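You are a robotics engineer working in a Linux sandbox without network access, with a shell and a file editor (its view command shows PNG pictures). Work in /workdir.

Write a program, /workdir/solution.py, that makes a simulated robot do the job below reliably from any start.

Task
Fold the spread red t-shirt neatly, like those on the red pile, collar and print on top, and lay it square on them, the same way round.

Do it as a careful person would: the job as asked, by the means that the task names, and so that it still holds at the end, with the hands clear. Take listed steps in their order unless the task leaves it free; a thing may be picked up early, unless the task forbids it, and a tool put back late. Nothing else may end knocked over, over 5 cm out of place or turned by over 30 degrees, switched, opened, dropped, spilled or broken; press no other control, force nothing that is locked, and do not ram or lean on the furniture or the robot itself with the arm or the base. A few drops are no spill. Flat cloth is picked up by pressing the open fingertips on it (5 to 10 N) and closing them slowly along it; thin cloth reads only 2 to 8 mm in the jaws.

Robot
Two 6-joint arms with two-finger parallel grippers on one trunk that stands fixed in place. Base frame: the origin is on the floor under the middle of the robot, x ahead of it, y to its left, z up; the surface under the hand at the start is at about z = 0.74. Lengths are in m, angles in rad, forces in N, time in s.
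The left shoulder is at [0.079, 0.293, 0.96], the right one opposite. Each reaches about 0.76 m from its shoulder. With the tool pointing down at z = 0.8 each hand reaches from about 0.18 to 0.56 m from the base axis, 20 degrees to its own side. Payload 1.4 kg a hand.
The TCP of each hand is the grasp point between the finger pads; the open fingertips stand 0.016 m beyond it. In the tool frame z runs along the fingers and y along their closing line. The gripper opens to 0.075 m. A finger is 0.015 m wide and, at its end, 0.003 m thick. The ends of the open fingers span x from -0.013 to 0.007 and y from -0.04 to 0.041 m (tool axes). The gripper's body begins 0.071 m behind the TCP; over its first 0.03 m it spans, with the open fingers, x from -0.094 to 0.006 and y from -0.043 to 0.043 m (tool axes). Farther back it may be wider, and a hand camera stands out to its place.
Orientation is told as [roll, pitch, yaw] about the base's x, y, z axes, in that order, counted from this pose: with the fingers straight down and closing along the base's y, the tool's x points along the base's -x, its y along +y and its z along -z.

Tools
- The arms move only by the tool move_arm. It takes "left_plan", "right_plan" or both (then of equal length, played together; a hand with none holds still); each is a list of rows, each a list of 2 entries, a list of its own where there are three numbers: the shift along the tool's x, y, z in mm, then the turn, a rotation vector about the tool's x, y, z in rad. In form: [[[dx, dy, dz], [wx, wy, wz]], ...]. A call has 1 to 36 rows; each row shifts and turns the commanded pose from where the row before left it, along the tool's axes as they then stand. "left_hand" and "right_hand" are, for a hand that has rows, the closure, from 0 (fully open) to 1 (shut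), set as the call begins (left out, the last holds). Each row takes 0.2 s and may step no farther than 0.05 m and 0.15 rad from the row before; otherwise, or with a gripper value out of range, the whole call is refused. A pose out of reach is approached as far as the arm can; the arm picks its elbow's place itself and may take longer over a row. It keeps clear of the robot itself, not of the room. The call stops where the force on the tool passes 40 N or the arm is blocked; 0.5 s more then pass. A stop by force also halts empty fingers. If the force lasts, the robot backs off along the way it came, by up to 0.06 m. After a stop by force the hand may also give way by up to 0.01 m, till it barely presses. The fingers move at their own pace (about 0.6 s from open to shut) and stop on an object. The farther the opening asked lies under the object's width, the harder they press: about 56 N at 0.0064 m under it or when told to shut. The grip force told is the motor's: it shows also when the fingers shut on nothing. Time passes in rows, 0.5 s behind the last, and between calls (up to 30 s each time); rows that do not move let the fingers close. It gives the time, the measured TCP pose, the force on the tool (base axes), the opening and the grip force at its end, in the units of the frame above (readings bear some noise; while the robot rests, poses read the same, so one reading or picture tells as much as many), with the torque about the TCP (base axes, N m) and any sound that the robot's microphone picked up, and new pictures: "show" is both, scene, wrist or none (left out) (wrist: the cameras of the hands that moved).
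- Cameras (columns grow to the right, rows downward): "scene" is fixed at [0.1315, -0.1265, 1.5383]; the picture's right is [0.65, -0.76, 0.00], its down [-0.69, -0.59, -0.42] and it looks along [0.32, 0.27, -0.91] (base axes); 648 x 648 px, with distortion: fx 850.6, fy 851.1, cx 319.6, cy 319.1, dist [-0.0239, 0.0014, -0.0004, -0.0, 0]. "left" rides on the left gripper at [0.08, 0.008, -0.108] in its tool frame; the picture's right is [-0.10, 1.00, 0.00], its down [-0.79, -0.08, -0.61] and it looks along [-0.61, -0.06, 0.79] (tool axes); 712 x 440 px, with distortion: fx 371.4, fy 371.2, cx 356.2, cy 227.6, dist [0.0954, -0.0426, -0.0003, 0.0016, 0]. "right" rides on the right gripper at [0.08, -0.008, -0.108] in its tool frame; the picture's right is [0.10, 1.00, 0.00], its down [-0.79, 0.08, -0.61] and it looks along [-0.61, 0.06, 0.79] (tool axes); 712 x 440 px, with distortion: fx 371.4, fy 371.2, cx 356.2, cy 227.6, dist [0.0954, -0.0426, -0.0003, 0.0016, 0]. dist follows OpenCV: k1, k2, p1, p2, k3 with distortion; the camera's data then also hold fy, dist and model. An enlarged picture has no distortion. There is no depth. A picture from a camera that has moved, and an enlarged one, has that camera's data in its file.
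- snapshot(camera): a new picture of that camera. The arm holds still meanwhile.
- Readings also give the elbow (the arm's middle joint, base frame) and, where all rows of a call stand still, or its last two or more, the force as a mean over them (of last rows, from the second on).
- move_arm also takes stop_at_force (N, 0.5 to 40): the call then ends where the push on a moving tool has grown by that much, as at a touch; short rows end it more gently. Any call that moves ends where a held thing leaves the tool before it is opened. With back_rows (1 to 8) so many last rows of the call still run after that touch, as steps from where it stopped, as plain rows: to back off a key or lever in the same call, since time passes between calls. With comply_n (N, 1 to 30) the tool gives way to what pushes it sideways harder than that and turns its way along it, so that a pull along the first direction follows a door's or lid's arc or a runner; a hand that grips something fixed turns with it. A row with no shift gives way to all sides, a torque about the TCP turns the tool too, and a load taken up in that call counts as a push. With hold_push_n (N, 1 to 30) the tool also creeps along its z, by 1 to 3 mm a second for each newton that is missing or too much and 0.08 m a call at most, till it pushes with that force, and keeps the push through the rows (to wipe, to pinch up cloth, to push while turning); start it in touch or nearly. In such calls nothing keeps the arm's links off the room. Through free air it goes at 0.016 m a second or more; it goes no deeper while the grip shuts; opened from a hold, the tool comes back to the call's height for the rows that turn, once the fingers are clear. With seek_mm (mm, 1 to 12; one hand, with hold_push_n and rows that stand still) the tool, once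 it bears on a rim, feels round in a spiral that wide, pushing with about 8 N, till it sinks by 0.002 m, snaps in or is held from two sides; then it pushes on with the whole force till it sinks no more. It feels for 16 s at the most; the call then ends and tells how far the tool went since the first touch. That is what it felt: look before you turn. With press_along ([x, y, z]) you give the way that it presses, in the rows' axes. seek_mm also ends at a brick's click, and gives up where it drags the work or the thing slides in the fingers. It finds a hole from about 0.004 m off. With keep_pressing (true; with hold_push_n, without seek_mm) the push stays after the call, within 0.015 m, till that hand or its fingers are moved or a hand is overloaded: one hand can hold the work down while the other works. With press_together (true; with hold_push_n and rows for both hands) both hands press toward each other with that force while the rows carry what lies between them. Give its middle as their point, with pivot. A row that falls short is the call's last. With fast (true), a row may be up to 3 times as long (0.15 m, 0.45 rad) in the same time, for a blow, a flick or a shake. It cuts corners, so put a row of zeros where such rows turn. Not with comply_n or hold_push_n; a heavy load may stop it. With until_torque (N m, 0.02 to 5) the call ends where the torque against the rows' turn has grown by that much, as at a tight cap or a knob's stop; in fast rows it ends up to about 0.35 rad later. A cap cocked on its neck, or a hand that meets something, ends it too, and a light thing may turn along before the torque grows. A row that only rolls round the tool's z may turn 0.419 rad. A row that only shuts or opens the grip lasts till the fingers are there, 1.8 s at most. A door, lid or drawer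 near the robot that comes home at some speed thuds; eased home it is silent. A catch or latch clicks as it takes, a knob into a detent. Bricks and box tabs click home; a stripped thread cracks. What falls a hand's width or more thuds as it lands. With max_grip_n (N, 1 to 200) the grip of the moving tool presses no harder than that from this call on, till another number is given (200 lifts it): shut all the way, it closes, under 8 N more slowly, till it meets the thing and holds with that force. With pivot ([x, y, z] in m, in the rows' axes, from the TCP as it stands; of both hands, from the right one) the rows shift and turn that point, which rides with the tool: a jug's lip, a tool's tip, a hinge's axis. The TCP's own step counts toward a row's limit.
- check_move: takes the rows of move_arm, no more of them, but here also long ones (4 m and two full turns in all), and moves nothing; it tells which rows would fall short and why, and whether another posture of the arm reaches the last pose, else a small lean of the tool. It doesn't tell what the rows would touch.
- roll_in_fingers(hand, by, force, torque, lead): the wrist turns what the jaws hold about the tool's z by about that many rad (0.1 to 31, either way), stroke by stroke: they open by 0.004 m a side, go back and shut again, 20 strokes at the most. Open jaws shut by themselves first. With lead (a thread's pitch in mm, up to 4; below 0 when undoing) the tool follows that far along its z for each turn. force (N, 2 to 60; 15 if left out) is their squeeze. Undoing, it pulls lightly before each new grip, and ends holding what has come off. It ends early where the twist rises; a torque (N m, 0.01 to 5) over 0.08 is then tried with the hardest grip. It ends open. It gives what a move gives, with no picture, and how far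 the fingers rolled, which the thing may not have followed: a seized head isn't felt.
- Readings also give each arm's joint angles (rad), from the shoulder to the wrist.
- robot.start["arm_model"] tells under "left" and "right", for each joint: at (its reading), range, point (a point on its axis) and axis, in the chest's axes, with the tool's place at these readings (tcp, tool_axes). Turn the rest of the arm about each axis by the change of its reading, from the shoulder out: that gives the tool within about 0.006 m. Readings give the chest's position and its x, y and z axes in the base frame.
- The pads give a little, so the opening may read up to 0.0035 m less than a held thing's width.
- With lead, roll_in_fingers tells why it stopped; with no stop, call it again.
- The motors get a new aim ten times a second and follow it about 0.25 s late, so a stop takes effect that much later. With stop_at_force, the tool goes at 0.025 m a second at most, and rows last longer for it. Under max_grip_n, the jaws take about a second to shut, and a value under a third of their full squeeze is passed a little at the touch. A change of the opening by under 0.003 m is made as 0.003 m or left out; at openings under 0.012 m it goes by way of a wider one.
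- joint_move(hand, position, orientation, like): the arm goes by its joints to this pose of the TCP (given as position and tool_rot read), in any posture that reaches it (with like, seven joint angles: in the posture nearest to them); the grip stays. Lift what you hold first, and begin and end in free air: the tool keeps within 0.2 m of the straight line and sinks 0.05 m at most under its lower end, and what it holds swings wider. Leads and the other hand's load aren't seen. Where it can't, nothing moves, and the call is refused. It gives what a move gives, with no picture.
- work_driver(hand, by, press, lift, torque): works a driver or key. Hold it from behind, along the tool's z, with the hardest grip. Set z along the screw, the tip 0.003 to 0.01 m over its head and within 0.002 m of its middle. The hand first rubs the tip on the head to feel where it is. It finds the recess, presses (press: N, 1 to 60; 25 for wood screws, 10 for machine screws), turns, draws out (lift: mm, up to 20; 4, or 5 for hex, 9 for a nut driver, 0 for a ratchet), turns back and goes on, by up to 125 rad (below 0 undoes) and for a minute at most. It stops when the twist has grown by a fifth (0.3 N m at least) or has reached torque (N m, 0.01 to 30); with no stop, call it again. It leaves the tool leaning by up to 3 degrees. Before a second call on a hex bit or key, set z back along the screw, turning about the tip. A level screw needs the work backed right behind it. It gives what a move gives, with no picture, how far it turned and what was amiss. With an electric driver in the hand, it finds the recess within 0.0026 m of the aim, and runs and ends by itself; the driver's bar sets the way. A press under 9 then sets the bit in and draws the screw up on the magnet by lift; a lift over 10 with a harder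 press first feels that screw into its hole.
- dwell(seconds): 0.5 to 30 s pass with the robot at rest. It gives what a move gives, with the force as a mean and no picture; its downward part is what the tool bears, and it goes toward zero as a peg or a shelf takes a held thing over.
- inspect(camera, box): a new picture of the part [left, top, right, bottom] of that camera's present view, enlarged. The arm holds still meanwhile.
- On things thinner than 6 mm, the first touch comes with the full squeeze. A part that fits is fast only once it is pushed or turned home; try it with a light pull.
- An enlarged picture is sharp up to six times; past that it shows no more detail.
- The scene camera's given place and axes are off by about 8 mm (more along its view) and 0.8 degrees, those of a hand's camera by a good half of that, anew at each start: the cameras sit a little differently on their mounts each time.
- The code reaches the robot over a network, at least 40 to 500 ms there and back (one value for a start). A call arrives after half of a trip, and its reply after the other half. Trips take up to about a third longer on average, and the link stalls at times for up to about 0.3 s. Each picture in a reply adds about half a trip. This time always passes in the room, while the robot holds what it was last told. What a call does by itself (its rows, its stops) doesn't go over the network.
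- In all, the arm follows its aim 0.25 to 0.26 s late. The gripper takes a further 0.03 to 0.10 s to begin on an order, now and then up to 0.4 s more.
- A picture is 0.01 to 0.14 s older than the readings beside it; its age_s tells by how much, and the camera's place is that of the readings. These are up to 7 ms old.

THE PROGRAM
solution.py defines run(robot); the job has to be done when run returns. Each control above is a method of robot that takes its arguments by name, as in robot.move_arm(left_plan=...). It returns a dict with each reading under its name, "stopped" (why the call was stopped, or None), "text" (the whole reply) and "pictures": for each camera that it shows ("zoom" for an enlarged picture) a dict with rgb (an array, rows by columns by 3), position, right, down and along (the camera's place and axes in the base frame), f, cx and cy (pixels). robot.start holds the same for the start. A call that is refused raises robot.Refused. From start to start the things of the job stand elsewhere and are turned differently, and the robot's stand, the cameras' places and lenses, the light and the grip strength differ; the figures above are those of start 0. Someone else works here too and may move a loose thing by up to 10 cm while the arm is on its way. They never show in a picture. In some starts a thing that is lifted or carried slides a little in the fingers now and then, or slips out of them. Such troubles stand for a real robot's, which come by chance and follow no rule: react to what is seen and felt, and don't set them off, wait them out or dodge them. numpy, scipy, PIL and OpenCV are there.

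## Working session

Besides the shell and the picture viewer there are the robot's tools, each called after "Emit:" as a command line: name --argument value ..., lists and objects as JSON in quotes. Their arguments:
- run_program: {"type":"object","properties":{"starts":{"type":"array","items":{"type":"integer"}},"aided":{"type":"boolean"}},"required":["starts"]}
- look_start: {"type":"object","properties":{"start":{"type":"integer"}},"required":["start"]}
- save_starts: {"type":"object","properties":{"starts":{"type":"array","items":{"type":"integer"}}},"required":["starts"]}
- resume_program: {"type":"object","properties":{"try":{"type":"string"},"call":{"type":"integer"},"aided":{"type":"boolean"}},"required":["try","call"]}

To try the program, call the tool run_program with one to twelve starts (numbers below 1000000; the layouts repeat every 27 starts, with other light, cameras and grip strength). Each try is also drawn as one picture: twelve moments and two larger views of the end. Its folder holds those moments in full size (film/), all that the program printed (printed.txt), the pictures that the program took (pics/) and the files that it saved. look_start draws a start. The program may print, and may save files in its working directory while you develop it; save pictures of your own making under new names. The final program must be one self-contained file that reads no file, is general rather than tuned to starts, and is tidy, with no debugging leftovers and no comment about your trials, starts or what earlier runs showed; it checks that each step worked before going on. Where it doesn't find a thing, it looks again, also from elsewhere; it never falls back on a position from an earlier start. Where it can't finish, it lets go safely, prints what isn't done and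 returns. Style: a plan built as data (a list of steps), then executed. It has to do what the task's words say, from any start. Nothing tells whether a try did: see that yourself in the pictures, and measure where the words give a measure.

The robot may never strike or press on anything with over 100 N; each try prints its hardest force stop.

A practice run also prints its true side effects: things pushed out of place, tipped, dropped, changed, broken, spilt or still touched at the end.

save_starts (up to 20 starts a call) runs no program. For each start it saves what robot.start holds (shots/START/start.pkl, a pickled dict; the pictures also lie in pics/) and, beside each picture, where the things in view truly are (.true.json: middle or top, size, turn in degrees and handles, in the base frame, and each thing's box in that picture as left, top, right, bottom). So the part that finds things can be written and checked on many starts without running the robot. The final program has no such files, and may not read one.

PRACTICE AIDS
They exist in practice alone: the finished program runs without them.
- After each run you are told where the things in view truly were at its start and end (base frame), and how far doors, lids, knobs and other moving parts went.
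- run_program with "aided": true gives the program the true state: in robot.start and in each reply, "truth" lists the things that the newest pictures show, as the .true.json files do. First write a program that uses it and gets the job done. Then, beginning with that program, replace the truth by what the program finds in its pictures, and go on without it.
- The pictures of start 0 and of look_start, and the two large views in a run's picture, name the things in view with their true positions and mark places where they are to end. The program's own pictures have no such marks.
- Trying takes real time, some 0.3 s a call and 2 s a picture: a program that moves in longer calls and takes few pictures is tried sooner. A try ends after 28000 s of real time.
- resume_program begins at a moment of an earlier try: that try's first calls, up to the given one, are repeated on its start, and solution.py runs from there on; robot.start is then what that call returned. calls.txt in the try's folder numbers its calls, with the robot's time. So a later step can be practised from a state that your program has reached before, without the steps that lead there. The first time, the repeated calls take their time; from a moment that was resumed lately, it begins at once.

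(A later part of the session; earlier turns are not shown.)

```bash
cd /workdir && cat src/c_job.py
```

```text
# ---------------------------------------------------------------- the job

PARK = {"left": Goal([0.33, 0.44], 0.95, yaw=-1.1, firm=0.05),
        "right": Goal([0.33, -0.44], 0.95, yaw=1.1, firm=0.05)}
SIGN = {"left": 1, "right": -1}
SHOULDERS = {"left": np.array([0.079, 0.293]), "right": np.array([0.079, -0.293])}
# Poses from which the left hand, and mirrored the right, view the spread shirt: along, across, z, yaw, tilt.
SURVEY = [(0.20, 0.21, 0.90, -1.9, 0.3), (0.08, 0.17, 0.90, -0.9, 0.0), (0.07, 0.15, 0.85, 0.0, -0.1),
          (0.20, 0.14, 0.90, 1.0, 0.0), (0.30, 0.16, 0.84, -0.4, 0.1)]
PILE_TOP = TABLE_Z + 0.041
T = dict(drop=0.002, op=0.035, out=0.013, push=6, slant=-0.53, dc=0.02, arc=0.75, line=0.122, want=0.104, wipe=0.02,
         along=1, hem_op=0.04, hem_in=0.02, top=0.99, hem_end=0.485, hem_lean=0.2,
         cr_op=0.045, cr_in=0.02, cr_lean=0.5, cr_z=0.02, dangle=0.03, cr_end=0.02, cr_slant=0.0, apart=0.45)


class Grip:
    """A pinch across the cloth's edge: the point of the shape, the outward direction, and the finger outside."""

    def __init__(self, point, outward, outer, opening, tilt=0.0, follow=1.0, z=TABLE_Z + 0.002):
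        self.point, self.outward, self.outer, self.opening = point, outward, outer, opening
        self.tilt, self.follow, self.z = tilt, follow, z

    def goal(self, shape, rise, firm=1.0):
        outward = shape.heading + self.outward
        return Goal(shape.at(*self.point) + unit(outward) * (T["out"] - self.opening / 2), self.z + rise,
                    wrap(outward - self.outer * np.pi / 2), -self.outer * T["drop"] / self.opening, self.tilt,
                    care=(2, 30, 1.0), firm=firm)


class Job:
    def __init__(self, robot):
        self.body = Body(robot)
        self.eyes = Eyes(self.body)
        self.shirt = None
        self.pile = None
        self.home = None

    # ------------------------------------------------------------ looking

    def glance(self, goals, show="wrist", **options):
        self.body.move(goals, show=show, **options)
        return self.eyes.views()

    def look(self):
        """Takes the arms aside and finds the shirt anew."""
        views = self.glance(PARK, show="both")
        found = self.eyes.search(views, self.shirt, 0.2, 0.64, [self.pile])
        self.shirt, share = self.eyes.refine(views, found, [self.pile])
        NOTE(self, "look", share)
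        return share

    def track(self, views, swing=0.03, **options):
        return self.eyes.refine(views, self.shirt, [self.pile], np.r_[0.02, 0.02, swing, 0 * self.shirt.sizes], **options)

    def note_pile(self, pile, height=0.045):
        self.pile = pile
        self.body.planner.obstacles = [(np.r_[pile.middle, TABLE_Z], np.r_[pile.sizes / 2, height])]

    def find_pile(self):
        views = self.glance({"right": Goal(self.pile.middle - [0.06, -0.03], 0.96, tilt=-0.45, firm=0.1)},
                            gaps={"right": MAX_GAP}, show="both")
        found = self.eyes.search(views, self.pile, 0.15, 0.0, [self.shirt])
        pile, share = self.eyes.refine(views, found, [self.shirt], np.r_[0.03, 0.03, 0, 0, 0])
        self.note_pile(pile)
        NOTE(self, "pile", share)

    def survey(self):
        pile_views = self.glance({"left": PARK["left"], "right": Goal([0.3, -0.46], 0.96, tilt=-0.45, firm=0.1)}, show="both")
        views = list(pile_views)
        self.shirt = self.eyes.search(views, Shirt([0.22, 0, 0] + [OPEN] * 4, (TABLE_Z + 0.002,)), 0.35, 0.8)
        self.pile = self.eyes.search(views, Packet([0.35, -0.46, 0, 0.244, 0.215], (0.748, 0.775)), 0.3, 0.0, [self.shirt])
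        for along, across, z, yaw, tilt in SURVEY:
            x, y = self.shirt.at(along)
            views += self.glance({h: Goal([max(x, 0.29), np.clip(y, -0.08, 0.08) + s * across], z, s * yaw, 0, tilt, firm=0.1)
                                  for h, s in SIGN.items()})
        self.shirt, worst = self.eyes.calibrate(views, self.shirt, [self.pile])
        pile, share = self.eyes.refine(pile_views, self.pile, [self.shirt], np.r_[0.03, 0.03, 0, 0, 0])
        self.note_pile(pile)
        NOTE(self, "survey", worst, share, np.degrees(self.eyes.errors["left"][6:]), np.degrees(self.eyes.errors["right"][6:]))

    # ------------------------------------------------------------ handling cloth

    def downward(self, hands):
        """The way to the table in the tools' axes."""
        way = -sum(self.body.pose(h)[1][2] for h in hands)
        return {"press_along": (way / np.linalg.norm(way)).tolist()} if T["along"] else {}

    def press(self, hands, force):
        """Lets the hands sink till they bear on the table with this force."""
        body = self.body
        for rows in (10, 4, 4, 4, 4, 4):
            before = {h: body.tip(h)[2] for h in hands}
            body.wait(hands, rows, hold_push_n=force, **self.downward(hands))
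            if all(before[h] - body.tip(h)[2] < 0.004 and body.tip(h)[2] < TABLE_Z + 0.015 for h in hands):
                return

    def slide(self, spots, middle, heading, top, opening=0.006, angle=None):
        """Presses a hand on each spot (along, across, yaw midway) and slides the shirt to a new place."""
        body, shirt = self.body, self.shirt
        angle = angle or wrap(heading - shirt.heading)
        goal = lambda hand, place, z, share, firm=1.0: Goal(
            place, z, spots[hand][2] + (share - 0.5) * angle, care=(1.5, 1.0, 1.0) if len(spots) > 1 else (5, 10, 1), firm=firm)
        body.move([{h: goal(h, shirt.at(*spots[h][:2]), top + rise, 0, firm) for h in spots}
                   for rise, firm in ((0.09, 0.1), (0.04, 0.5), (0.02, 1.0), (0.01, 1.0))], gaps={h: opening for h in spots})
        self.press(spots, 3)
        held = {h: shirt.own(body.tip(h)[:2]) for h in spots}

        def stage(share):
            there = shirt.moved(shirt.middle + share * (middle - shirt.middle), shirt.heading + share * angle)
            return {h: goal(h, there.at(*held[h]), body.tip(h)[2], share) for h in spots}

        count = int(abs(angle) / 0.2) + 1
        body.shove([stage(i / count) for i in range(1, count + 1)], 0.02, hold_push_n=2)
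        if max(np.linalg.norm(g.tip - body.tip(h)) for h, g in stage(1).items()) > 0.008:
            body.shove([stage(1)], 0.02, hold_push_n=2)
        body.move({h: body.here(h, rise=0.08, firm=0.3) for h in spots})
        self.shirt = shirt.moved(middle, heading)
        self.look()

    def pinch(self, grips):
        body = self.body
        body.move([{h: g.goal(self.shirt, rise, firm) for h, g in grips.items()}
                   for rise, firm in ((0.09, 0.1), (0.05, 0.5), (0.032, 1.0), (0.024, 1.0))],
                  gaps={h: g.opening for h, g in grips.items()}, show="wrist")
        seen = {v.name: self.track([v], 0.01, focus=(body.tip(v.name)[:2], 0.16)) for v in self.eyes.views()}
        NOTE(self, "hover", {h: (round(share, 2), self.shirt.own(s.at(*grips[h].point)) - grips[h].point) for h, (s, share) in seen.items()})
        local = {h: seen[h][0] if seen[h][1] > 0.5 else self.shirt for h in grips}
        goals = {h: g.goal(local[h], 0.014) for h, g in grips.items()}
        body.move(goals)
        body.settle(goals, within=0.005)
        self.press(grips, T["push"])
        poses = {}
        for hand, grip in grips.items():
            p, R = body.aim[hand]
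            shift = np.r_[-unit(self.shirt.heading + grip.outward) * grip.follow * (grip.opening - 0.006) / 2, 0]
            poses[hand] = [(p + shift * min(i / 2, 1), R) for i in range(1, 5)]
        body.play(poses, hold_push_n=T["push"], gaps={h: 0 for h in grips}, show="both", **self.downward(grips))
        self.shirt, share = self.track(self.eyes.views(), 0.05)
        NOTE(self, "pinched", share, {h: self.shirt.own(body.tip(h)[:2]) for h in grips})
        return all(body.gap(h) > 0.0004 for h in grips)

    def release(self, shift, gap=0.03):
        """Opens both hands, brushes the pinched bit of cloth over by this shift, and rises."""
        body = self.body
        body.move([{h: body.here(h, shift * share) for h in HANDS} for share in (0.1, 0.3, 0.6, 1.0)], gaps={h: gap for h in HANDS})
        body.move([{h: body.here(h, shift * 0.3, rise, firm=firm) for h in HANDS} for rise, firm in ((0.025, 0.5), (0.09, 0.1))])

    def hold(self, make):
        for _ in range(3):
            grips = make()
            if self.pinch(grips):
                return grips
            self.release(unit(self.shirt.heading + grips["right"].outward) * 0.012)
            self.look()
        raise Failure("the cloth could not be pinched")

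    # ------------------------------------------------------------ the steps

    def turn_sideways(self):
        y = max(0.05, self.pile.middle[1] + self.pile.sizes[1] / 2 + 0.335)
        spots = {"left": (0.36, 0.16, -0.4), "right": (0.04, -0.13, 0.4)}
        if any(np.linalg.norm(self.shirt.at(*spots[h][:2]) - SHOULDERS[h]) > 0.54 for h in HANDS):
            self.slide({"left": (0.2, 0.16, -0.4), "right": (0.2, -0.16, 0.4)}, np.array([0.46, y + 0.03]), 0.15, TABLE_Z + 0.004)
        self.slide(spots, np.array([0.495, y]), np.pi / 2, TABLE_Z + 0.004)

    def fold_side(self, side):
        body = self.body
        cuff = np.array([0.375, 0.278]) + T["dc"] * np.array([-0.86, -0.51])
        slants = {"left": T["slant"], "right": 0.0}
        self.hold(lambda: {"left": Grip(cuff * [1, side], side * (np.pi / 2 - T["slant"]), -side, T["op"]),
                           "right": Grip((0.022, side * 0.182), side * np.pi / 2, side, T["op"])})
        shirt = self.shirt
        held = {h: shirt.own(body.tip(h)[:2]) * [1, side] for h in HANDS}

        def goal(hand, t, line):
            along, across = held[hand]
            radius = across - line
            outward = shirt.heading + side * (np.pi / 2 - slants[hand] * np.cos(t))
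            return Goal(shirt.at(along, side * (across - radius * (1 - np.cos(t)))),
                        TABLE_Z + 0.008 + 0.012 * t / np.pi + T["arc"] * radius * np.sin(t),
                        wrap(outward + SIGN[hand] * side * np.pi / 2), care=(1, 1, 0.5))

        body.move([{h: goal(h, t, T["line"]) for h in HANDS} for t in np.r_[np.linspace(0, np.pi, 11)[1:], np.pi]], show="both")
        self.shirt.sizes[1 - side:3 - side] = 0.11
        self.shirt.heights = (TABLE_Z + 0.002, TABLE_Z + 0.007)
        for _ in range(2):
            spread = np.r_[0.02, 0.02, 0.05, np.zeros(4)]
            spread[4 - side:6 - side] = 0.015
            self.shirt, share = self.eyes.refine(self.eyes.views(), self.shirt, [self.pile], spread)
            excess = {h: np.clip(self.shirt.edge(side, held[h][0]) - T["want"], -0.004, 0.02) for h in HANDS}
            NOTE(self, "line", share, excess)
            if max(excess.values()) < 0.004:
                break
            inward = unit(self.shirt.heading - side * np.pi / 2)
            goals = {h: body.here(h, 2 * excess[h] * inward) for h in HANDS}
            for g in goals.values():
                g.tip[2] = TABLE_Z + 0.02
            body.move(goals, stride=0.01, show="both")
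        self.release(unit(self.shirt.heading - side * np.pi / 2) * T["wipe"])
        self.look()

    def draw_closer(self):
        self.slide({"left": (0.41, 0.06, -1.1), "right": (0.06, 0.06, 1.1)},
                   np.array([0.30, 0.09]), np.pi / 2, TABLE_Z + 0.012)

    def turn_lengthwise(self):
        self.slide({"left": (0.31, 0.07, -0.5), "right": (0.05, -0.06, 0.5)}, np.array([0.495, 0.01]), 0.0, TABLE_Z + 0.012)

    def pair(self, shape, along, apart, z, lean):
        """Goals for both hands side by side, their fingers leaning toward the shape's heading."""
        return {h: Goal(shape.at(along, apart[h]), z, wrap(shape.heading - s * np.pi / 2), s * lean, T["apart"], care=(2, 1, 1))
                for h, s in SIGN.items()}

    def fold_hem(self):
        body = self.body
        self.hold(lambda: {h: Grip((0, s * (self.shirt.edge(s, 0) - T["hem_in"])), np.pi, -s, T["hem_op"], T["apart"], 0, TABLE_Z + 0.004)
                           for h, s in SIGN.items()})
        held = {h: self.shirt.own(body.tip(h)[:2]) for h in HANDS}
        start, apart = np.mean([a for a, _ in held.values()]), {h: held[h][1] for h in HANDS}
        goals = lambda along, z, lean=0.0: self.pair(self.shirt, along, apart, z, lean)
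        way = [goals(start, 0.78), goals(start, 0.86), goals(start + 0.01, T["top"])]
        self.shirt = self.shirt.moved(self.shirt.at(Shirt.MIDDLE - (0.115 + (T["top"] - 0.97) * 1.3)), self.shirt.heading)
        body.move(way + [goals(0.27, 0.955)], stride=0.025, show="both")
        self.shirt, share = self.track(self.eyes.views(), 0.02, within=0.08, focus=(self.shirt.at(0.5), 0.15))
        NOTE(self, "lifted", share)
        end = T["hem_end"] - (T["hem_op"] - T["out"])
        body.move([goals(0.34, 0.89), goals(0.39, 0.83, T["hem_lean"]), goals(end - 0.03, 0.795, T["hem_lean"])], stride=0.025, show="both")
        self.shirt, share = self.track(self.eyes.views(), 0.02, focus=(self.shirt.at(0.5), 0.15))
        NOTE(self, "over", share)
        last = goals(end, 0.77, T["hem_lean"])
        body.move(last, stride=0.012)
        body.settle(last, within=0.005)
        self.release(unit(self.shirt.heading) * T["wipe"])
        self.shirt = Packet([*self.shirt.at(0.365), self.shirt.heading, *self.pile.sizes], (TABLE_Z + 0.004, TABLE_Z + 0.014))
        self.look()

    def turn_round(self):
        self.slide({"left": (-0.03, 0.0, -0.6)}, np.array([0.35, 0.135]), np.pi, TABLE_Z + 0.022, MAX_GAP, np.pi - self.shirt.heading)

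    def push_pile(self, target, tilt):
        body, pile = self.body, self.pile
        side = np.sign(target[1] - pile.middle[1])
        goal = lambda middle, back, z, firm=1.0: {"right": Goal(middle - [0, side * (pile.sizes[1] / 2 + 0.01 + back)], z,
                                                              -side * np.pi / 2, 0, tilt, care=(10, 10, 1), firm=firm)}
        body.move([goal(pile.middle, 0.035, z, firm) for z, firm in ((0.9, 0.1), (0.84, 0.5))], gaps={"right": MAX_GAP}, show="wrist")
        NOTE(self, "behind")
        body.move([goal(pile.middle, 0.035, z) for z in (0.77, 0.755, TABLE_Z + 0.008)])
        body.planner.obstacles = []
        body.move([goal(pile.middle, 0, TABLE_Z + 0.008), goal(target, 0, TABLE_Z + 0.008)], stride=0.015, show="wrist")
        NOTE(self, "pushed")
        body.move([goal(target, 0.025, 0.755), goal(target, 0.03, 0.9, 0.1)])
        self.note_pile(pile.moved(target, 0.0))

    def fetch_pile(self):
        self.find_pile()
        self.home = self.pile.middle
        self.push_pile(np.array([0.385, -0.13]), 0.0)
        self.find_pile()

    def lay_on_pile(self):
        body = self.body
        self.hold(lambda: {h: Grip((-self.shirt.sizes[0] / 2, -s * (self.shirt.sizes[1] / 2 - T["cr_in"])), np.pi + s * T["cr_slant"], s,
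                                   T["cr_op"], T["apart"], 0, TABLE_Z + 0.008) for h, s in SIGN.items()})
        packet, pile = self.shirt.moved(self.shirt.middle, self.shirt.heading - np.pi), self.pile
        held = {h: packet.own(body.tip(h)[:2]) for h in HANDS}
        start, apart = np.mean([a for a, _ in held.values()]), {h: held[h][1] for h in HANDS}
        hang = packet.sizes[0] - T["cr_end"]
        high, far, lean = PILE_TOP + hang - T["dangle"], pile.sizes[0] / 2, T["cr_lean"]
        body.move([self.pair(packet, start, apart, 0.79, 0), self.pair(packet, start, apart, 0.88, lean / 2),
                   self.pair(packet, start + 0.02, apart, high + 0.045, lean)], stride=0.025, show="both")
        NOTE(self, "hanging")
        body.move([self.pair(pile, far + 0.03, apart, high + 0.045, lean), self.pair(pile, far + 0.03, apart, high, lean)], stride=0.025, show="both")
        NOTE(self, "beyond")
        end = T["cr_end"] - packet.sizes[0] / 2
        last = self.pair(pile, end, apart, PILE_TOP + T["cr_z"], lean)
        body.move([self.pair(pile, far - 0.05, apart, high - 0.02, lean), self.pair(pile, 0.0, apart, PILE_TOP + 0.12, lean),
                   self.pair(pile, end + 0.04, apart, PILE_TOP + 0.05, lean), last], stride=0.018, show="both")
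        body.settle(last, within=0.004)
        self.shirt = Packet([*pile.values[:3], *packet.sizes], (PILE_TOP + 0.004, PILE_TOP + 0.014))
        NOTE(self, "draped")
        self.release(unit(pile.heading) * -T["wipe"], 0.035)
        self.note_pile(pile, 0.075)
        self.glance(PARK, show="both")
        NOTE(self, "laid")

    def return_pile(self):
        self.push_pile(self.home, -0.25)

    def inspect(self):
        self.shirt = self.shirt.moved(self.pile.middle, 0.0)
        self.glance({"right": Goal(self.pile.middle - [0.06, -0.03], 0.98, tilt=-0.45, firm=0.1)})
        NOTE(self, "end")


PLAN = [("find the shirt and the pile", Job.survey, ()),
        ("turn the shirt sideways", Job.turn_sideways, ()),
        ("fold the near side in", Job.fold_side, (1,)),
        ("draw the shirt closer", Job.draw_closer, ()),
        ("fold the far side in", Job.fold_side, (-1,)),
        ("turn the hem toward the robot", Job.turn_lengthwise, ()),
        ("fold the hem up to the collar", Job.fold_hem, ()),
        ("turn the folded shirt round", Job.turn_round, ()),
        ("push the pile within reach of both hands", Job.fetch_pile, ()),
        ("lay the shirt on the pile", Job.lay_on_pile, ()),
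        ("push the pile back", Job.return_pile, ()),
        ("inspect", Job.inspect, ())]


def run(robot):
    job = Job(robot)
    for name, step, arguments in PLAN:
        NOTE(job, "=== " + name)
        try:
            step(job, *arguments)
        except Failure as failure:
            print("Not done:", name, "-", failure)
            return
```

```bash
cd /workdir && cat mk.sh dev/wrap.py dev/lim.py dev/t_lim.py dev/mock2.py dev/lib.py dev/stage.py dev/short.py
```

```text
#!/bin/bash
# dev build: mk.sh 'VARIANTS=...'
cd /workdir; cat src/a_motion.py src/b_vision.py src/c_job.py dev/wrap.py > solution.py; echo "${1:-VARIANTS=[{\}]}" >> solution.py


# ======================= dev only
import os,re,pickle,sys
np.set_printoptions(precision=3,suppress=True,linewidth=220)
LOG=open('log.txt','w') if os.path.exists('.link') else sys.stdout
def log(*a): print(*a,file=LOG,flush=True)
def startno():
    m=re.findall(r'start(\d+)',os.getcwd()); return int(m[-1]) if m else -1
class Proxy:
    def __init__(s,robot): s.r=robot; s.start=robot.start; s.Refused=robot.Refused; s.n=0; s.truth={}; s.job=None; s.np=0
    def move_arm(s,**kw):
        o=s.r.move_arm(**kw); s.n+=1
        for t in o.get('truth') or []: s.truth[t['name']+str(round(t['centre'][2],2) if 'folded' in t['name'] else '')]=t
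        hands=[h for h in HANDS if h+'_plan' in kw]; PL=s.job.body.planner
        q=np.concatenate([np.array(o[h+'_joint angles'])[Arm.JOINTS] for h in HANDS])
        log(f"#{s.n} [{o['time']:.1f}] n={len(kw[hands[0]+'_plan'])}",' '.join(f"{k}={round(v,2) if isinstance(v,float) else v}" for k,v in kw.items() if v!='none' and 'plan' not in k),
            ' | '.join(f"{h[0]} {PL.pose(q,h)[0]} a{attitude(PL.pose(q,h)[1]).round(2)} F{np.round(o[h+'_force']).astype(int).tolist()} g{o[h+'_finger_gap']} {o[h+'_gripper_force']}" for h in hands))
        for l in o['text'].split('\n'):
            if l.strip() and not any(l.startswith(k) for k in('time','left_','right_','chest','left joints','right joints','stops so far')): log('      >',l)
        if os.path.exists('.link'):
            os.makedirs('v',exist_ok=True); pickle.dump((kw,{k:v for k,v in o.items() if k not in('pictures','text')},s.job.body.way.copy(),getattr(s.job.body,'planned',None)),open('v/calls.pkl','ab')); s.job.body.planned=None
        if o.get('pictures'):
            s.np+=1
            if os.path.exists('.link'):
                os.makedirs('v',exist_ok=True)
                for k,p in o['pictures'].items(): cv2.imwrite(f'v/{s.n:03d}_{k}.png',np.asarray(p['rgb'])[:,:,::-1])
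                pickle.dump(dict({k:v for k,v in o.items() if k!='pictures'},pictures={k:{a:b for a,b in p.items() if a!='rgb'} for k,p in o['pictures'].items()}),open(f'v/{s.n:03d}.pkl','wb'))
        return o
def NOTE(job,what,*a):
    px=job.body.robot
    if os.path.exists('.link'):
        os.makedirs('v',exist_ok=True)
        pickle.dump(dict(what=what,n=px.n,errors=job.eyes.errors,shapes=[None if s is None else (type(s).__name__,s.values,s.heights) for s in (job.shirt,job.pile)],truth=px.truth),open('v/notes.pkl','ab'))
    if what.startswith('==='): log(what); return
    log('  *',what,*[round(x,4) if isinstance(x,float) else x for x in a],'shirt',job.shirt.values,*(['pile',job.pile.values] if what in('survey','pile') else []))
    t=px.truth.get('small red t-shirt')
    if t and what!='hover':
        log('    truth in own frame: own',np.round([job.shirt.own(np.array(c[:2])) for c in t['own_corners']],3).tolist(),'neck',job.shirt.own(np.array(t['neck'][:2])),'top',t['top_z'],*(['corners',np.round([job.shirt.own(np.array(c[:2])) for c in t['corners']],3).tolist()] if isinstance(job.shirt,Packet) else []))
    if what in('survey','pile','end'): log('    truth pile',[(t['centre'],t['yaw']) for k,t in px.truth.items() if 'folded' in k])
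    if what=='end' and t: log('    truth end',t)
_route=Planner.route
def _r(self,*a):
    out=_route(self,*a)
    if BODY[0]: BODY[0].planned=out[-1]
    return out
Planner.route=_r; BODY=[None]
_run=run; _init=Job.__init__
def _new(self,robot): _init(self,robot); robot.job=self; BODY[0]=self.body
Job.__init__=_new
def run(robot):
    no=startno(); T.update(VARIANTS[no%len(VARIANTS)] if not isinstance(VARIANTS,dict) else VARIANTS.get(no,{})); log('variant',T)
    _run(Proxy(robot))
import sys,numpy as np
sys.path.insert(0,'/workdir/dev'); from lib import code,dirs,notes,no,shape
g=code(); Shirt,spin,unit=g['Shirt'],g['spin'],g['unit']
H=0.015
def cells(sizes):
    sh=Shirt([0,0,0,*sizes],(0,)); A,C=np.meshgrid(np.arange(H/2,0.5,H),np.arange(-0.3+H/2,0.3,H),indexing='ij'); P=np.c_[A.ravel(),C.ravel()]
    return P[sh.distance(P)<0]
def demand(P,v,w):
    """for each direction and offset: compression needed on that cut to move the part beyond it"""
    vel=v+w*P[:,::-1]*[-1,1]; f=vel/(np.linalg.norm(vel,axis=1,keepdims=True)+1e-9)*H*H; out=[]
    for ang in np.arange(24)*np.pi/12:
        n,t=unit(ang),unit(ang+np.pi/2); d,s=P@n,P@t
        for off in np.arange(d.min()+0.02,d.max()-0.02,0.02):
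            on=np.abs(d-off)<H*0.75; a,b=s[on].min()-H/2,s[on].max()+H/2; L=on.sum()*H/1.5; m=d>off
            fn,ft=f[m]@n,f[m]@t
            N=max(((s[m]-a)*fn-(d[m]-off)*ft).sum()/((s[on]-a).mean()*L),((b-s[m])*fn+(d[m]-off)*ft).sum()/((b-s[on]).mean()*L))
            out.append((n[0],n[1],off,N))
    return np.array(out)
def worst(D,pins):
    free=(np.array(pins)@D[:,:2].T).max(0)<D[:,2]+0.01
    return D[free,3].max() if free.any() else 0
def motion(a,b,t):
    hd=a[2]+t*(b[2]-a[2]); w=b[2]-a[2]; ma=np.array(a[:2])+0.255*unit(a[2]); mb=np.array(b[:2])+0.255*unit(b[2])
    return (mb-ma)@spin(hd)-[0,0.255*w],w
def path(P,pins,a,b): return np.round([worst(demand(P,*motion(a,b,t)),pins) for t in(0,.5,1)],2)
if __name__=='__main__':
    P=cells((1,1,1,1)); np.set_printoptions(precision=2)
    for run,pins,bad in(('016',[(0.38,0.16),(0.05,-0.15)],()),('018',[(0.36,0.16),(0.04,-0.13)],(5,13,21,4,8,22,24))):
        for d in dirs(run):
            N=[n for n in notes(d) if n['what'] in('survey','look')]; a,b=N[0]['shapes'][0][1][:3],N[1]['shapes'][0][1][:3]
            p=pins if b[2]>1 else [(0.2,0.16),(0.2,-0.16)]
            if run=='016' and no(d) in(22,24): continue
            print(run,no(d),'BAD' if no(d) in bad else '   ',path(P,p,a,b),end=' | ')
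    print('\ndraw closer',path(cells((0.107,0.107,1,1)),[(0.41,0.06),(0.06,0.06)],(0.48,-0.2,1.53),(0.3,-0.165,1.57)))
    S=cells((0.107,)*4)
    print('strip 018',path(S,[(0.31,0.07),(0.05,-0.06)],(0.3,-0.165,1.57),(0.24,0.01,0)))
    print('strip 016',path(S,[(0.44,0.0),(0.13,0.0)],(0.35,-0.21,1.57),(0.73,0.0,3.14)))
from lim import *
import json
np.set_printoptions(precision=2,suppress=True,linewidth=200)
SH=np.array([[0.079,0.293],[0.079,-0.293]])
def seg(p,a,b):
    d=b-a; t=np.clip(((p-a)*d).sum(-1)/(d*d).sum(-1),0,1); return np.linalg.norm(p-a-t[...,None]*d,axis=-1)
def best(sizes,a,b,reach=0.55):
    P=cells(sizes); sh=Shirt([0,0,0,*sizes],(0,)); A,C=np.meshgrid(np.arange(0.025,0.46,0.025),np.arange(-0.25,0.26,0.02)); Q=np.c_[A.ravel(),C.ravel()]; Q=Q[sh.distance(Q)<-0.018]
    W=[Q@spin(p[2]).T+p[:2] for p in(a,b)]
    ok=[np.all([(np.linalg.norm(w-s,axis=1)<reach)&(w[:,0]>0.225) for w in W],0) for s in SH]
    D=np.vstack([demand(P,*motion(a,b,t)) for t in(0.1,0.9)]); D=D[D[:,3]>0.03]
    free=(Q@D[:,:2].T<D[:,2]+0.01).astype(np.float32)
    L,R=np.where(ok[0])[0],np.where(ok[1])[0]
    if not len(L) or not len(R): return 9,None,None
    cost=np.array([(free[l]*free[R]*D[:,3]).max(1) if len(D) else np.zeros(len(R)) for l in L])
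    for w in W:
        pl,pr=w[L][:,None]+0*w[R][None],w[R][None]+0*w[L][:,None]
        cross=((pl-SH[0])[...,0]*(pr-SH[0])[...,1]-(pl-SH[0])[...,1]*(pr-SH[0])[...,0]>0)&((pr-SH[1])[...,0]*(pl-SH[1])[...,1]-(pr-SH[1])[...,1]*(pl-SH[1])[...,0]<0)
        cost[(np.minimum(seg(pl,SH[1],pr),seg(pr,SH[0],pl))<0.11)|(np.linalg.norm(pl-pr,axis=-1)<0.22)|cross]=9
    i,j=np.unravel_index((cost-0.02*np.linalg.norm(Q[L][:,None]-Q[R][None],axis=-1)).argmin(),cost.shape)
    return round(float(cost[i,j]),2),Q[L[i]],Q[R[j]]
def pose(side,hd,x=0.228): return np.r_[np.array([x,side*0.122])-spin(hd)@[0,side*0.182],hd]
if __name__=='__main__':
  for side in(1,-1):
    sizes=(0.107,0.107,1,1) if side>0 else (1,1,0.107,0.107)
    if side>0: print('second slide',[(hd,best(sizes,pose(side,hd*side),pose(-side,0,0.232))) for hd in(0,0.1,0.2,0.3)])
  for n in range(27):
    T=json.load(open(f'/workdir/shots/{n}/pics/000_scene.true.json'))['things']
    t=[t for t in T if 'small' in t['name']][0]; c=np.array(t['own_corners']); hm=(c[0]+c[1])/2; u=np.array(t['neck'])-hm; a=np.r_[hm[:2],np.arctan2(u[1],u[0])]
    print(n,a,'left first',[best((1,)*4,a,pose(1,hd))[0] for hd in(0,0.1,0.2)],'right first',[best((1,)*4,a,pose(-1,-hd))[0] for hd in(0,0.1,0.2)])
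# kinematic dry run with a fake, ideal Eyes
import sys,pickle,json,numpy as np,time
sys.path.insert(0,'dev')
from mock import Mock
src=open('solution.py').read()
for no in map(int,sys.argv[1:]):
    g={'__name__':'sol'}; exec(src,g); g['startno']=lambda:no
    m=Mock(no); T=m.start.pop('truth')+json.load(open(f'shots/{no%27}/pics/000_scene.true.json'))['things']
    t=[t for t in T if 'small' in t['name']][0]; c=np.array(t['own_corners']); hm=(c[0]+c[1])/2; u=np.array(t['neck'])-hm
    p=([t['centre'][:2] for t in T if 'folded' in t['name']]+[[0.332,-0.511]])[0]
    E=g['Eyes']; m.start['pictures']={}
    def search(self,views,e,reach,swing,others=()):
        if isinstance(e,g['Shirt']) and reach>0.3: return e.changed([hm[0],hm[1],np.arctan2(u[1],u[0]),*e.sizes])
        if isinstance(e,g['Packet']) and reach>0.25: return e.changed([*p,0,*e.sizes])
        return e
    E.search=search; E.refine=lambda s,v,sh,*a,**k:(sh,1.0); E.calibrate=lambda s,v,sh,o:(sh,0.001); E.views=lambda s:[type('V',(),{'name':h}) for h in ('left','right')]
    PL=g['Planner']; _route=PL.route
    def route(self,way,q,stride):
        out=_route(self,way,q,stride)
        for h,go in way[-1].items():
            tip,R=self.pose(out[-1],h); e=np.linalg.norm(tip-go.tip); a=g['wrap'](g['attitude'](R)-go.angles)
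            if (go.firm>=0.5 and e>0.003) or abs(a[0])>0.2 or (go.care[1]>10 and abs(a[1])>0.02): print('      !! miss',h,go.tip,round(e,4),a.round(2))
        for h,go in way[-1].items():
            a=g['attitude'](self.pose(out[-1],h)[1]); el=self.joints(out[-1],h)[2]
            if go.firm>=0.5 and (el<0.85 or np.abs(a-go.angles)[1:].max()>0.3): print('      !! strain',h,go.tip,'elbow',round(el,2),'att',a.round(2),'want',go.angles.round(2))
        B=[self.arms[h].place(self.joints(np.array(out),h))[2] for h in g['HANDS']]; r=g['RADII']
        d=(np.linalg.norm(B[0][:,:,None]-B[1][:,None],axis=-1)-r[:,None]-r[None]).min()
        if d<0.036: print('      !! arms near',round(d,3))
        return out
    PL.route=route
    print('== start',no); t0=time.process_time(); g['run'](m); print('cpu',round(time.process_time()-t0,1),'sim',round(m.t))
import sys,glob,pickle,json,os,numpy as np,cv2
SRC={}
def code(path='/workdir/solution.py'):
    g={'__name__':'sol'}; exec(open(path).read(),g); return g
def notes(d):
    out=[]
    with open(d+'/v/notes.pkl','rb') as f:
        while True:
            try: out.append(pickle.load(f))
            except EOFError: return out
def dirs(run):
    return sorted([d for r in run.split('+') for d in glob.glob(f'/workdir/runs/{r}*')],key=lambda d:(os.path.basename(d)[:3],int(d.split('start')[1].split('_')[0])))
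def no(d): return int(d.split('start')[1].split('_')[0])
def reading(d,n):
    r=pickle.load(open(f'{d}/v/{n:03d}.pkl','rb'))
    for k,p in r['pictures'].items(): p['rgb']=cv2.imread(f'{d}/v/{n:03d}_{k}.png')[:,:,::-1]
    return r
class Fake:
    def __init__(s,d): s.start=pickle.load(open(f'/workdir/shots/{no(d)%27}/start.pkl','rb'))
def eyes(g,d,note=None):
    b=g['Body'](Fake(d)); e=g['Eyes'](b)
    if note:
        e.errors=note['errors']
        for h,a in b.planner.arms.items(): a.offset=e.errors[h][6:]
    return e
def views(e,d,n):
    e.body.reading=reading(d,n); vs=e.views()
    for v in vs: v.rgb=e.body.reading['pictures'][v.name]['rgb']
    return vs
def shape(g,s): return g[s[0]](s[1],s[2])
def rect(v,origin,heading,box,z,res=0.0015):
    # picture with +along upward, +across leftward
    a=np.arange(box[1],box[0],-res); c=np.arange(box[3],box[2],-res)
    A,C=np.meshgrid(a,c,indexing='ij'); u=np.array([np.cos(heading),np.sin(heading)]); w=np.array([-u[1],u[0]])
    P=origin+A[...,None]*u+C[...,None]*w
    px,dep=v.project(np.dstack([P,np.full(A.shape,z)])); px=np.float32(np.clip(px,-9999,9999)); px[dep<0.02]=-99
    im=cv2.remap(np.ascontiguousarray(v.rgb[:,:,::-1]),px[...,0],px[...,1],cv2.INTER_LINEAR)
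    return im,P
def bright(im):
    red=(im[...,2].astype(float)-im[...,1])/(im[...,2]+8.)>0.36
    k=170/np.percentile(im[...,2][red],70) if red.sum()>100 else 1
    return np.clip(im*k,0,255).astype(np.uint8)
def tile(ims,cols,out='/workdir/dev/m.png'):
    h=max(i.shape[0] for i in ims); w=max(i.shape[1] for i in ims)
    ims=[cv2.copyMakeBorder(i,0,h-i.shape[0],0,w-i.shape[1]+2,0) for i in ims]
    while len(ims)%cols: ims.append(ims[0]*0)
    cv2.imwrite(out,np.vstack([np.hstack(ims[i:i+cols]) for i in range(0,len(ims),cols)]))
# stage.py RUN 'step text' what which(first|last) cols res box [cam]
from lib import *
run,step,what,which,cols,res,box=sys.argv[1:8]; cam=sys.argv[8] if len(sys.argv)>8 else 'scene'
box=[float(v) for v in box.split(',')]; res=float(res); ims=[]
for d in dirs(run):
    g=code(d+'/solution.py')
    for st in step.split('|'):
        cur=None; sel=[]
        for nt in notes(d):
            if nt['what'].startswith('==='): cur=nt['what']
            elif st in cur and nt['what']==what: sel.append(nt)
        if not sel: continue
        for nt in (sel if which=='all' else [sel[0 if which=='first' else -1]]):
            e=eyes(g,d,nt); s=shape(g,nt['shapes'][0]); n=nt['n']
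            while not os.path.exists(f'{d}/v/{n:03d}_{cam}.png'): n-=1
            v=[v for v in views(e,d,n) if v.name==cam][0]
            im,P=rect(v,s.values[:2],s.heading,box,np.mean(s.heights),res); im=bright(im)
            if not os.environ.get('BARE'):
                dist=s.distance(P.reshape(-1,2)).reshape(P.shape[:2]); edge=(np.abs(dist)<res*0.5)&((np.indices(dist.shape).sum(0)//3)%3==0); im[edge]=(0,255,255)
            for c in (-0.1075,0,0.1075):
                x=int((box[3]-c)/res); cv2.line(im,(x,0),(x,8),(255,0,0),1); cv2.line(im,(x,im.shape[0]-9),(x,im.shape[0]),(255,0,0),1)
            cv2.putText(im,f'{no(d)} #{n}',(3,22),0,.5,(255,255,0),2); ims.append(im)
tile(ims,int(cols))
# short.py RUN START 'step text' : compact log of a step
import sys,re,glob
run,no,step=sys.argv[1:4]
for n in no.split(','):
    d=glob.glob(f'/workdir/runs/{run}*start{n}')[0]; on=False; print('#####',n)
    for l in open(d+'/log.txt'):
        if l.startswith('==='): on=step in l; continue
        if not on or ('truth' in l and len(sys.argv)<5): continue
        l=re.sub(r'press_along=\[[^\]]*\] ?','',l); l=re.sub(r'np\.float64|array|show=\w+ ?','',l); l=re.sub(r'(\.\d{3})\d{2,}',r'\1',l)
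        l=l.replace('hold_push_n','push').replace('_hand','').replace('[ ','[').replace(' ]',']'); l=re.sub(r' +',' ',l); l=re.sub(r'(g[\d.]+) [\d.]+',r'\1',l).replace(', ',' ')
        print(l.rstrip()[:210])
```

```bash
cd /workdir && ls runs runs/018 runs/018/* | head -80; cat dev/t_x.py; cat dev/mock.py
```

```text
runs:
002_start1
004_start0
005_start21
006_start21
006_start24
006_start25
006_start4
007_start102
007_start21
007_start48
007_start75
008_start102
008_start21
008_start48
008_start75
009_start102
009_start21
009_start48
009_start75
010_start110
010_start137
010_start164
010_start191
010_start2
010_start218
010_start245
010_start272
010_start29
010_start299
010_start56
010_start83
011_start245
012_start245
013_start110
013_start137
013_start164
013_start191
013_start2
013_start218
013_start29
013_start56
013_start83
014_start2
014_start29
014_start56
015_start0
015_start1
015_start13
015_start17
015_start2
015_start21
015_start22
015_start24
015_start3
015_start4
015_start5
015_start8
016_start0
016_start1
016_start13
016_start17
016_start2
016_start21
016_start22
016_start24
016_start3
016_start4
016_start5
016_start8
017_start0
017_start27
018_start0
018_start1
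018_start13
018_start17
018_start2
018_start21
018_start22
018_start24
import sys,pickle,numpy as np,itertools
sys.path.insert(0,'dev'); from lib import code
g=code(); globals().update({k:g[k] for k in 'Goal Planner Shirt Grip PARK HANDS SIGN wrap attitude unit T OPEN TABLE_Z Arm RADII'.split()})
st=pickle.load(open('shots/0/start.pkl','rb')); P=Planner(st)
q0=np.concatenate([np.array(st[h+'_joint angles'])[Arm.JOINTS] for h in HANDS]); q0=P.route([PARK],q0,0.05)[-1]
def test(x,y,hd,ah,slant):
    sh=Shirt([x,y,hd]+[OPEN]*4,(0.742,)); side=1
    cuff=np.array([0.375,0.278])+0.02*np.array([-0.86,-0.51])
    G={'left':Grip(cuff,np.pi/2-slant,1,0.035),'right':Grip((ah,0.182),np.pi/2,1,0.035)}
    q=P.route([{h:G[h].goal(sh,r,f) for h in G} for r,f in((0.09,.1),(0.0,1))],q0,0.1)[-1]
    out=''
    for h in HANDS:
        tip,R=P.pose(q,h); go=G[h].goal(sh,0); out+=f" {h[0]}: e{np.linalg.norm(tip-go.tip)*1000:.0f} a{wrap(attitude(R)-go.angles).round(2)} el{P.joints(q,h)[2]:.2f}"
    held={'left':(cuff[0]-0.006,cuff[1]-0.014),'right':(ah,0.163)}; sl={'left':slant,'right':0}
    for t in np.linspace(0,np.pi,5)[1:]:
        goals={}
        for h,(a,c) in held.items():
            r=c-0.118; goals[h]=Goal(sh.at(a,c-r*(1-np.cos(t))),TABLE_Z+0.008+0.012*t/np.pi+0.75*r*np.sin(t),wrap(hd-sl[h]*np.cos(t)),care=(1,1,0.5))
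        q=P.route([goals],q,0.06)[-1]
    out+=' | end'
    for h in HANDS:
        tip,R=P.pose(q,h); go=goals[h]; out+=f" {h[0]}: e{np.linalg.norm(tip-go.tip)*1000:.0f} a{wrap(attitude(R)-go.angles).round(2)} el{P.joints(q,h)[2]:.2f}"
    print(x,y,hd,ah,slant,out)
for x,y,hd in [(0.23,0,0),(0.21,0,0),(0.19,0,0),(0.21,0.05,0),(0.21,-0.05,0),(0.21,-0.05,0.2),(0.25,-0.05,0.2),(0.21,0.05,-0.2),(0.25,0,0)]:
    for ah in (0.022,0.06): test(x,y,hd,ah,-0.53)
test(0.21,0,0,0.04,0)
import sys,pickle,json,copy,numpy as np
sys.path.insert(0,'dev')
import kin
from scipy.spatial.transform import Rotation as Rot
class Mock:
    class Refused(Exception): pass
    def __init__(s,no,truth=None):
        s.start=pickle.load(open(f'shots/{no%27}/start.pkl','rb'))
        s.start['truth']=truth or json.load(open(f'shots/{no%27}/pics/000_right.true.json'))['things']
        s.A={h:kin.Arm(s.start['arm_model'][h],np.array(s.start['chest position'])) for h in('left','right')}
        s.q={h:s.A[h].at.copy() for h in s.A}; s.cmd={h:s.A[h].fk(s.q[h])[:2] for h in s.A}; s.gap={h:0.075 for h in s.A}; s.t=0
    def reading(s,text=''):
        o=dict(s.start); o['time']=s.t; o['text']=text
        for h in s.A:
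            p,R=s.A[h].fk(s.q[h])[:2]; o[h+'_position']=p.tolist(); o[h+'_tool_rot']=Rot.from_matrix(R@kin.R0).as_euler('xyz').tolist()
            o[h+'_joint angles']=np.insert(s.q[h],2,0).tolist(); o[h+'_finger_gap']=round(max(s.gap[h],0.003),4); o[h+'_force']=[0,0,0]
        return o
    def move_arm(s,**kw):
        text=''
        for h in s.A:
            if h+'_hand' in kw: s.gap[h]=0.075*(1-kw[h+'_hand'])
            rows=kw.get(h+'_plan',[]); assert len(rows)<=36
            for i,(d,w) in enumerate(rows):
                assert np.linalg.norm(d)<=50 and np.linalg.norm(w)<=0.15,(d,w)
                p,R=s.cmd[h]; p=p+R@np.array(d)/1000; R=R@kin.rotv(w)
                q,ok=s.A[h].ik(p,R,s.q[h],margin=0.0)
                if not ok: text+=f'MOCK {h} out of reach row {i+1} {q.round(2)}\n'; break
                s.q[h]=q; s.cmd[h]=(p,R)
        s.t+=0.2*len(kw.get('left_plan') or kw.get('right_plan'))+0.6
        return s.reading(text.strip() or 'time')
    def snapshot(s,camera): return s.reading()
    def dwell(s,seconds): return s.reading()
if __name__=='__main__':
    g={'__name__':'sol'}; exec(open('solution.py').read(),g)
    for no in map(int,sys.argv[1:]):
        g['startno']=lambda:no; g['NCALL'][0]=0; print('== start',no)
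        g['run'](Mock(no))ls: cannot access 'runs/018': No such file or directory
ls: cannot access 'runs/018/*': No such file or directory
```

View /workdir/start0/pics/000_scene.png

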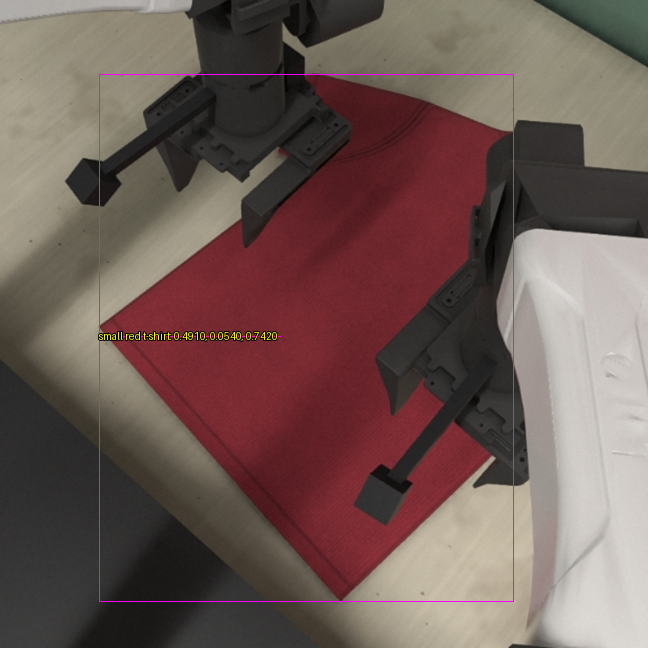

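```bash
cd /workdir && OMP_NUM_THREADS=1 python3 dev/t_x.py; python3 dev/short.py 018 1 'fold the near' | head -40
```

```text
0.23 0 0 0.022 -0.53  l: e0 a[-0.   -0.    0.26] el0.95 r: e0 a[-0.47  0.01 -0.18] el0.62 | end l: e0 a[-0.04 -0.16  0.6 ] el0.97 r: e0 a[-0.12  0.22 -0.2 ] el1.64
0.23 0 0 0.06 -0.53  l: e0 a[-0.03 -0.    0.44] el1.31 r: e0 a[0.68 0.   0.22] el0.69 | end l: e0 a[-0.04 -0.17  0.6 ] el0.96 r: e0 a[-0.07  0.25  0.02] el1.68
0.21 0 0 0.022 -0.53  l: e0 a[ 0.   -0.    0.17] el0.97 r: e0 a[-0.42  0.   -0.32] el0.67 | end l: e0 a[-0.03 -0.14  0.53] el0.98 r: e0 a[-0.12  0.18 -0.27] el1.60
0.21 0 0 0.06 -0.53  l: e0 a[ 0.   -0.    0.17] el0.97 r: e0 a[-0.58  0.01 -0.19] el0.62 | end l: e0 a[-0.03 -0.17  0.53] el0.98 r: e0 a[-0.11  0.27 -0.11] el1.69
0.19 0 0 0.022 -0.53  l: e0 a[ 0.   -0.    0.09] el0.99 r: e0 a[-0.39  0.   -0.44] el0.72 | end l: e0 a[-0.01 -0.08  0.49] el1.06 r: e0 a[-0.09  0.14 -0.3 ] el1.59
0.19 0 0 0.06 -0.53  l: e0 a[ 0.   -0.    0.09] el0.99 r: e0 a[-0.46  0.01 -0.2 ] el0.62 | end l: e0 a[-0.02 -0.17  0.46] el0.98 r: e0 a[-0.13  0.24 -0.21] el1.67
0.21 0.05 0 0.022 -0.53  l: e0 a[-0.05 -0.    0.41] el1.43 r: e1 a[1.34 0.02 0.4 ] el1.07 | end l: e0 a[-0.01 -0.08  0.5 ] el1.14 r: e0 a[-0.1   0.19 -0.27] el1.35
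0.21 0.05 0 0.06 -0.53  l: e0 a[-0.   -0.    0.25] el1.15 r: e0 a[1.02 0.   0.4 ] el0.87 | end l: e0 a[-0.02 -0.11  0.49] el1.12 r: e0 a[-0.09  0.28 -0.11] el1.46
0.21 -0.05 0 0.022 -0.53  l: e0 a[ 0.   -0.    0.19] el0.96 r: e0 a[-0.17  0.   -0.35] el0.82 | end l: e0 a[-0.05 -0.19  0.63] el0.96 r: e0 a[-0.14  0.19 -0.27] el1.83
0.21 -0.05 0 0.06 -0.53  l: e0 a[ 0.   -0.    0.19] el0.96 r: e0 a[-0.13  0.   -0.12] el0.78 | end l: e0 a[-0.07 -0.32  0.6 ] el0.86 r: e0 a[-0.18  0.14 -0.09] el1.80
0.21 -0.05 0.2 0.022 -0.53  l: e0 a[-0.  0. -0.] el1.23 r: e0 a[-0.33  0.   -0.56] el0.76 | end l: e0 a[ 0.   -0.06  0.47] el0.98 r: e0 a[-0.05  0.05 -0.27] el1.58
0.21 -0.05 0.2 0.06 -0.53  l: e0 a[ 0.    0.   -0.09] el1.09 r: e0 a[-0.35  0.   -0.34] el0.70 | end l: e0 a[-0.02 -0.15  0.45] el0.98 r: e0 a[-0.05  0.15 -0.14] el1.63
0.25 -0.05 0.2 0.022 -0.53  l: e0 a[ 0.   -0.    0.06] el0.99 r: e0 a[-0.3   0.   -0.33] el0.71 | end l: e0 a[-0.03 -0.12  0.6 ] el0.97 r: e0 a[-0.03  0.12 -0.13] el1.63
0.25 -0.05 0.2 0.06 -0.53  l: e0 a[ 0.   -0.    0.06] el0.99 r: e0 a[-0.27  0.   -0.1 ] el0.62 | end l: e0 a[-0.03 -0.1   0.6 ] el0.97 r: e0 a[0.01 0.11 0.1 ] el1.69
0.21 0.05 -0.2 0.022 -0.53  l: e0 a[-0.06 -0.    0.55] el1.32 r: e0 a[1.27 0.   0.46] el1.14 | end l: e0 a[-0.02 -0.1   0.58] el1.03 r: e0 a[-0.16  0.31 -0.29] el1.68
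0.21 0.05 -0.2 0.06 -0.53  l: e0 a[-0.08 -0.    0.66] el1.49 r: e0 a[0.86 0.   0.41] el0.77 | end l: e0 a[-0.03 -0.14  0.57] el0.99 r: e0 a[-0.14  0.36 -0.09] el1.74
0.25 0 0 0.022 -0.53  l: e0 a[-0.01 -0.    0.34] el0.94 r: e0 a[-0.59  0.01 -0.21] el0.62 | end l: e0 a[-0.05 -0.15  0.67] el0.96 r: e0 a[-0.1   0.24 -0.1 ] el1.66
0.25 0 0 0.06 -0.53  l: e0 a[-0.06 -0.    0.54] el1.33 r: e0 a[0.42 0.   0.29] el0.69 | end l: e0 a[-0.03 -0.09  0.68] el0.98 r: e0 a[-0.01  0.24  0.19] el1.74
0.21 0 0 0.04 0  l: e0 a[ 0.   -0.    0.19] el0.98 r: e0 a[-0.46  0.01 -0.2 ] el0.62 | end l: e0 a[-0.03 -0.27  0.42] el0.96 r: e0 a[-0.14  0.24 -0.21] el1.67
##### 1
#14 [38.5] n=10 left=0.6 right=0.6 l [0.23 0.175 0.767] a[-1.11 0.06 -0.06] F[-2 3 0] g0.0301 | r [0.299 -0.173 0.762] a[1.51 -0.06 -0. ] F[0 1 1] g0.0298
 * hover {'right': ((1.0) ([-0.003 -0.008])) 'left': ((0.99) ([0.002 0.002]))} shirt [0.479 -0.206 1.511 1. 1. 1. 1. ]
#15 [39.4] n=1 l [0.23 0.177 0.756] a[-1.12 0.07 -0.14] F[0 1 2] g0.0301 | r [0.308 -0.177 0.753] a[1.51 -0.06 -0. ] F[-3 0 0] g0.0298
#16 [42.0] n=10 push=6 l [0.231 0.176 0.741] a[-1.12 0.06 -0.14] F[-1 1 8] g0.0301 | r [0.31 -0.176 0.738] a[1.51 -0.06 -0.01] F[-4 0 8] g0.0299
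#17 [43.4] n=4 push=6 l [0.231 0.176 0.741] a[-1.12 0.06 -0.14] F[-1 1 9] g0.0301 | r [0.31 -0.176 0.738] a[1.51 -0.06 -0.01] F[-3 -1 9] g0.0299
#18 [44.8] n=4 push=6 left=1.0 right=1.0 l [0.238 0.183 0.741] a[-1.12 0.07 -0.15] F[-3 0 8] g0.0019 | r [0.323 -0.177 0.739] a[1.51 -0.07 -0.01] F[-4 -1 9] g0.0
 * pinched 0.9579 {'left': ([0.377 0.256]) 'right': ([0.021 0.156])} shirt [0.478 -0.204 1.529 1. 1. 1. 1. ]
#19 [46.5] n=4 left=0.6 right=0.6 l [0.238 0.182 0.741] a[-1.15 0.05 -0.17] F[0 2 6] g0.0298 | r [0.329 -0.173 0.742] a[1.51 -0.13 -0. ] F[4 2 4] g0.0298
#20 [47.7] n=3 l [0.232 0.183 0.828] a[-1.15 0.03 -0.18] F[0 1 -2] g0.0299 | r [0.32 -0.175 0.824] a[1.52 -0.11 -0.01] F[-2 -2 -1] g0.0301
#21 [49.7] n=7 l [0.327 0.442 0.945] a[-1.09 -0. -0.01] F[-4 -1 -2] g0.0299 | r [0.327 -0.441 0.945] a[1.1 0.02 -0.01] F[-3 2 -3] g0.0301
 * look 0.9533 shirt [0.483 -0.204 1.533 1. 1. 1. 1. ]
#22 [52.7] n=10 left=0.6 right=0.6 l [0.224 0.171 0.765] a[-1.08 0.06 -0.1] F[-2 4 1] g0.0299 | r [0.303 -0.175 0.765] a[1.53 -0.06 -0. ] F[0 0 2] g0.0301
 * hover {'right': ((1.0) ([-0.002 -0.001])) 'left': ((1.0) ([0.001 -0.001]))} shirt [0.483 -0.204 1.533 1. 1. 1. 1. ]
#23 [53.7] n=1 l [0.228 0.172 0.756] a[-1.1 0.06 -0.17] F[-2 3 2] g0.0299 | r [0.304 -0.178 0.755] a[1.53 -0.06 -0. ] F[0 1 1] g0.0301
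#24 [56.3] n=10 push=6 l [0.23 0.171 0.741] a[-1.1 0.06 -0.17] F[0 0 8] g0.0298 | r [0.305 -0.176 0.739] a[1.53 -0.06 -0. ] F[-3 -1 8] g0.0301
#25 [57.7] n=4 push=6 l [0.23 0.171 0.741] a[-1.1 0.06 -0.17] F[-1 1 8] g0.0298 | r [0.305 -0.177 0.738] a[1.53 -0.06 -0.01] F[-3 0 8] g0.0301
#26 [59.1] n=4 push=6 left=1.0 right=1.0 l [0.237 0.179 0.741] a[-1.1 0.07 -0.19] F[-2 -1 8] g0.0021 | r [0.316 -0.178 0.739] a[1.53 -0.06 -0.02] F[-4 0 8] g0.0019
 * pinched 0.9985 {'left': ([0.373 0.254]) 'right': ([0.02  0.159])} shirt [0.473 -0.205 1.524 1. 1. 1. 1. ]
#27 [63.0] n=15 l [0.5 0.166 0.755] a[-2.14 -0. -0. ] F[-5 1 0] g0.0019 | r [0.391 -0.18 0.756] a[1.52 -0. 0.01] F[-1 -2 1] g0.0018
 * line 1.0 {'left': (0.010) 'right': (0.015)} shirt [0.47 -0.211 1.527 0.12 0.113 1. 1. ]
#28 [64.6] n=4 l [0.521 0.165 0.757] a[-2.14 0.01 -0. ] F[-4 2 1] g0.0019 | r [0.422 -0.181 0.758] a[1.52 -0.01 0.01] F[-3 -1 1] g0.0018
 * line 0.9995 {'left': (0.002) 'right': (-0.000)} shirt [0.471 -0.211 1.529 0.104 0.107 1. 1. ]
#29 [66.2] n=4 left=0.6 right=0.6 l [0.542 0.165 0.758] a[-2.15 0.01 -0. ] F[-6 2 1] g0.0301 | r [0.443 -0.181 0.757] a[1.52 -0.01 0.01] F[-4 -1 0] g0.0298
#30 [67.4] n=3 l [0.548 0.165 0.846] a[-2.15 0.07 -0.02] F[1 -1 -1] g0.0301 | r [0.448 -0.182 0.846] a[1.53 -0.01 0.01] F[-1 -1 -2] g0.0298
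#31 [69.8] n=9 l [0.331 0.441 0.951] a[-1.11 -0. -0. ] F[1 0 -2] g0.0301 | r [0.33 -0.44 0.95] a[1.1 -0. -0.] F[1 0 -2] g0.0298
 * look 0.9272 shirt [0.47 -0.204 1.524 0.106 0.106 1. 1. ]
```

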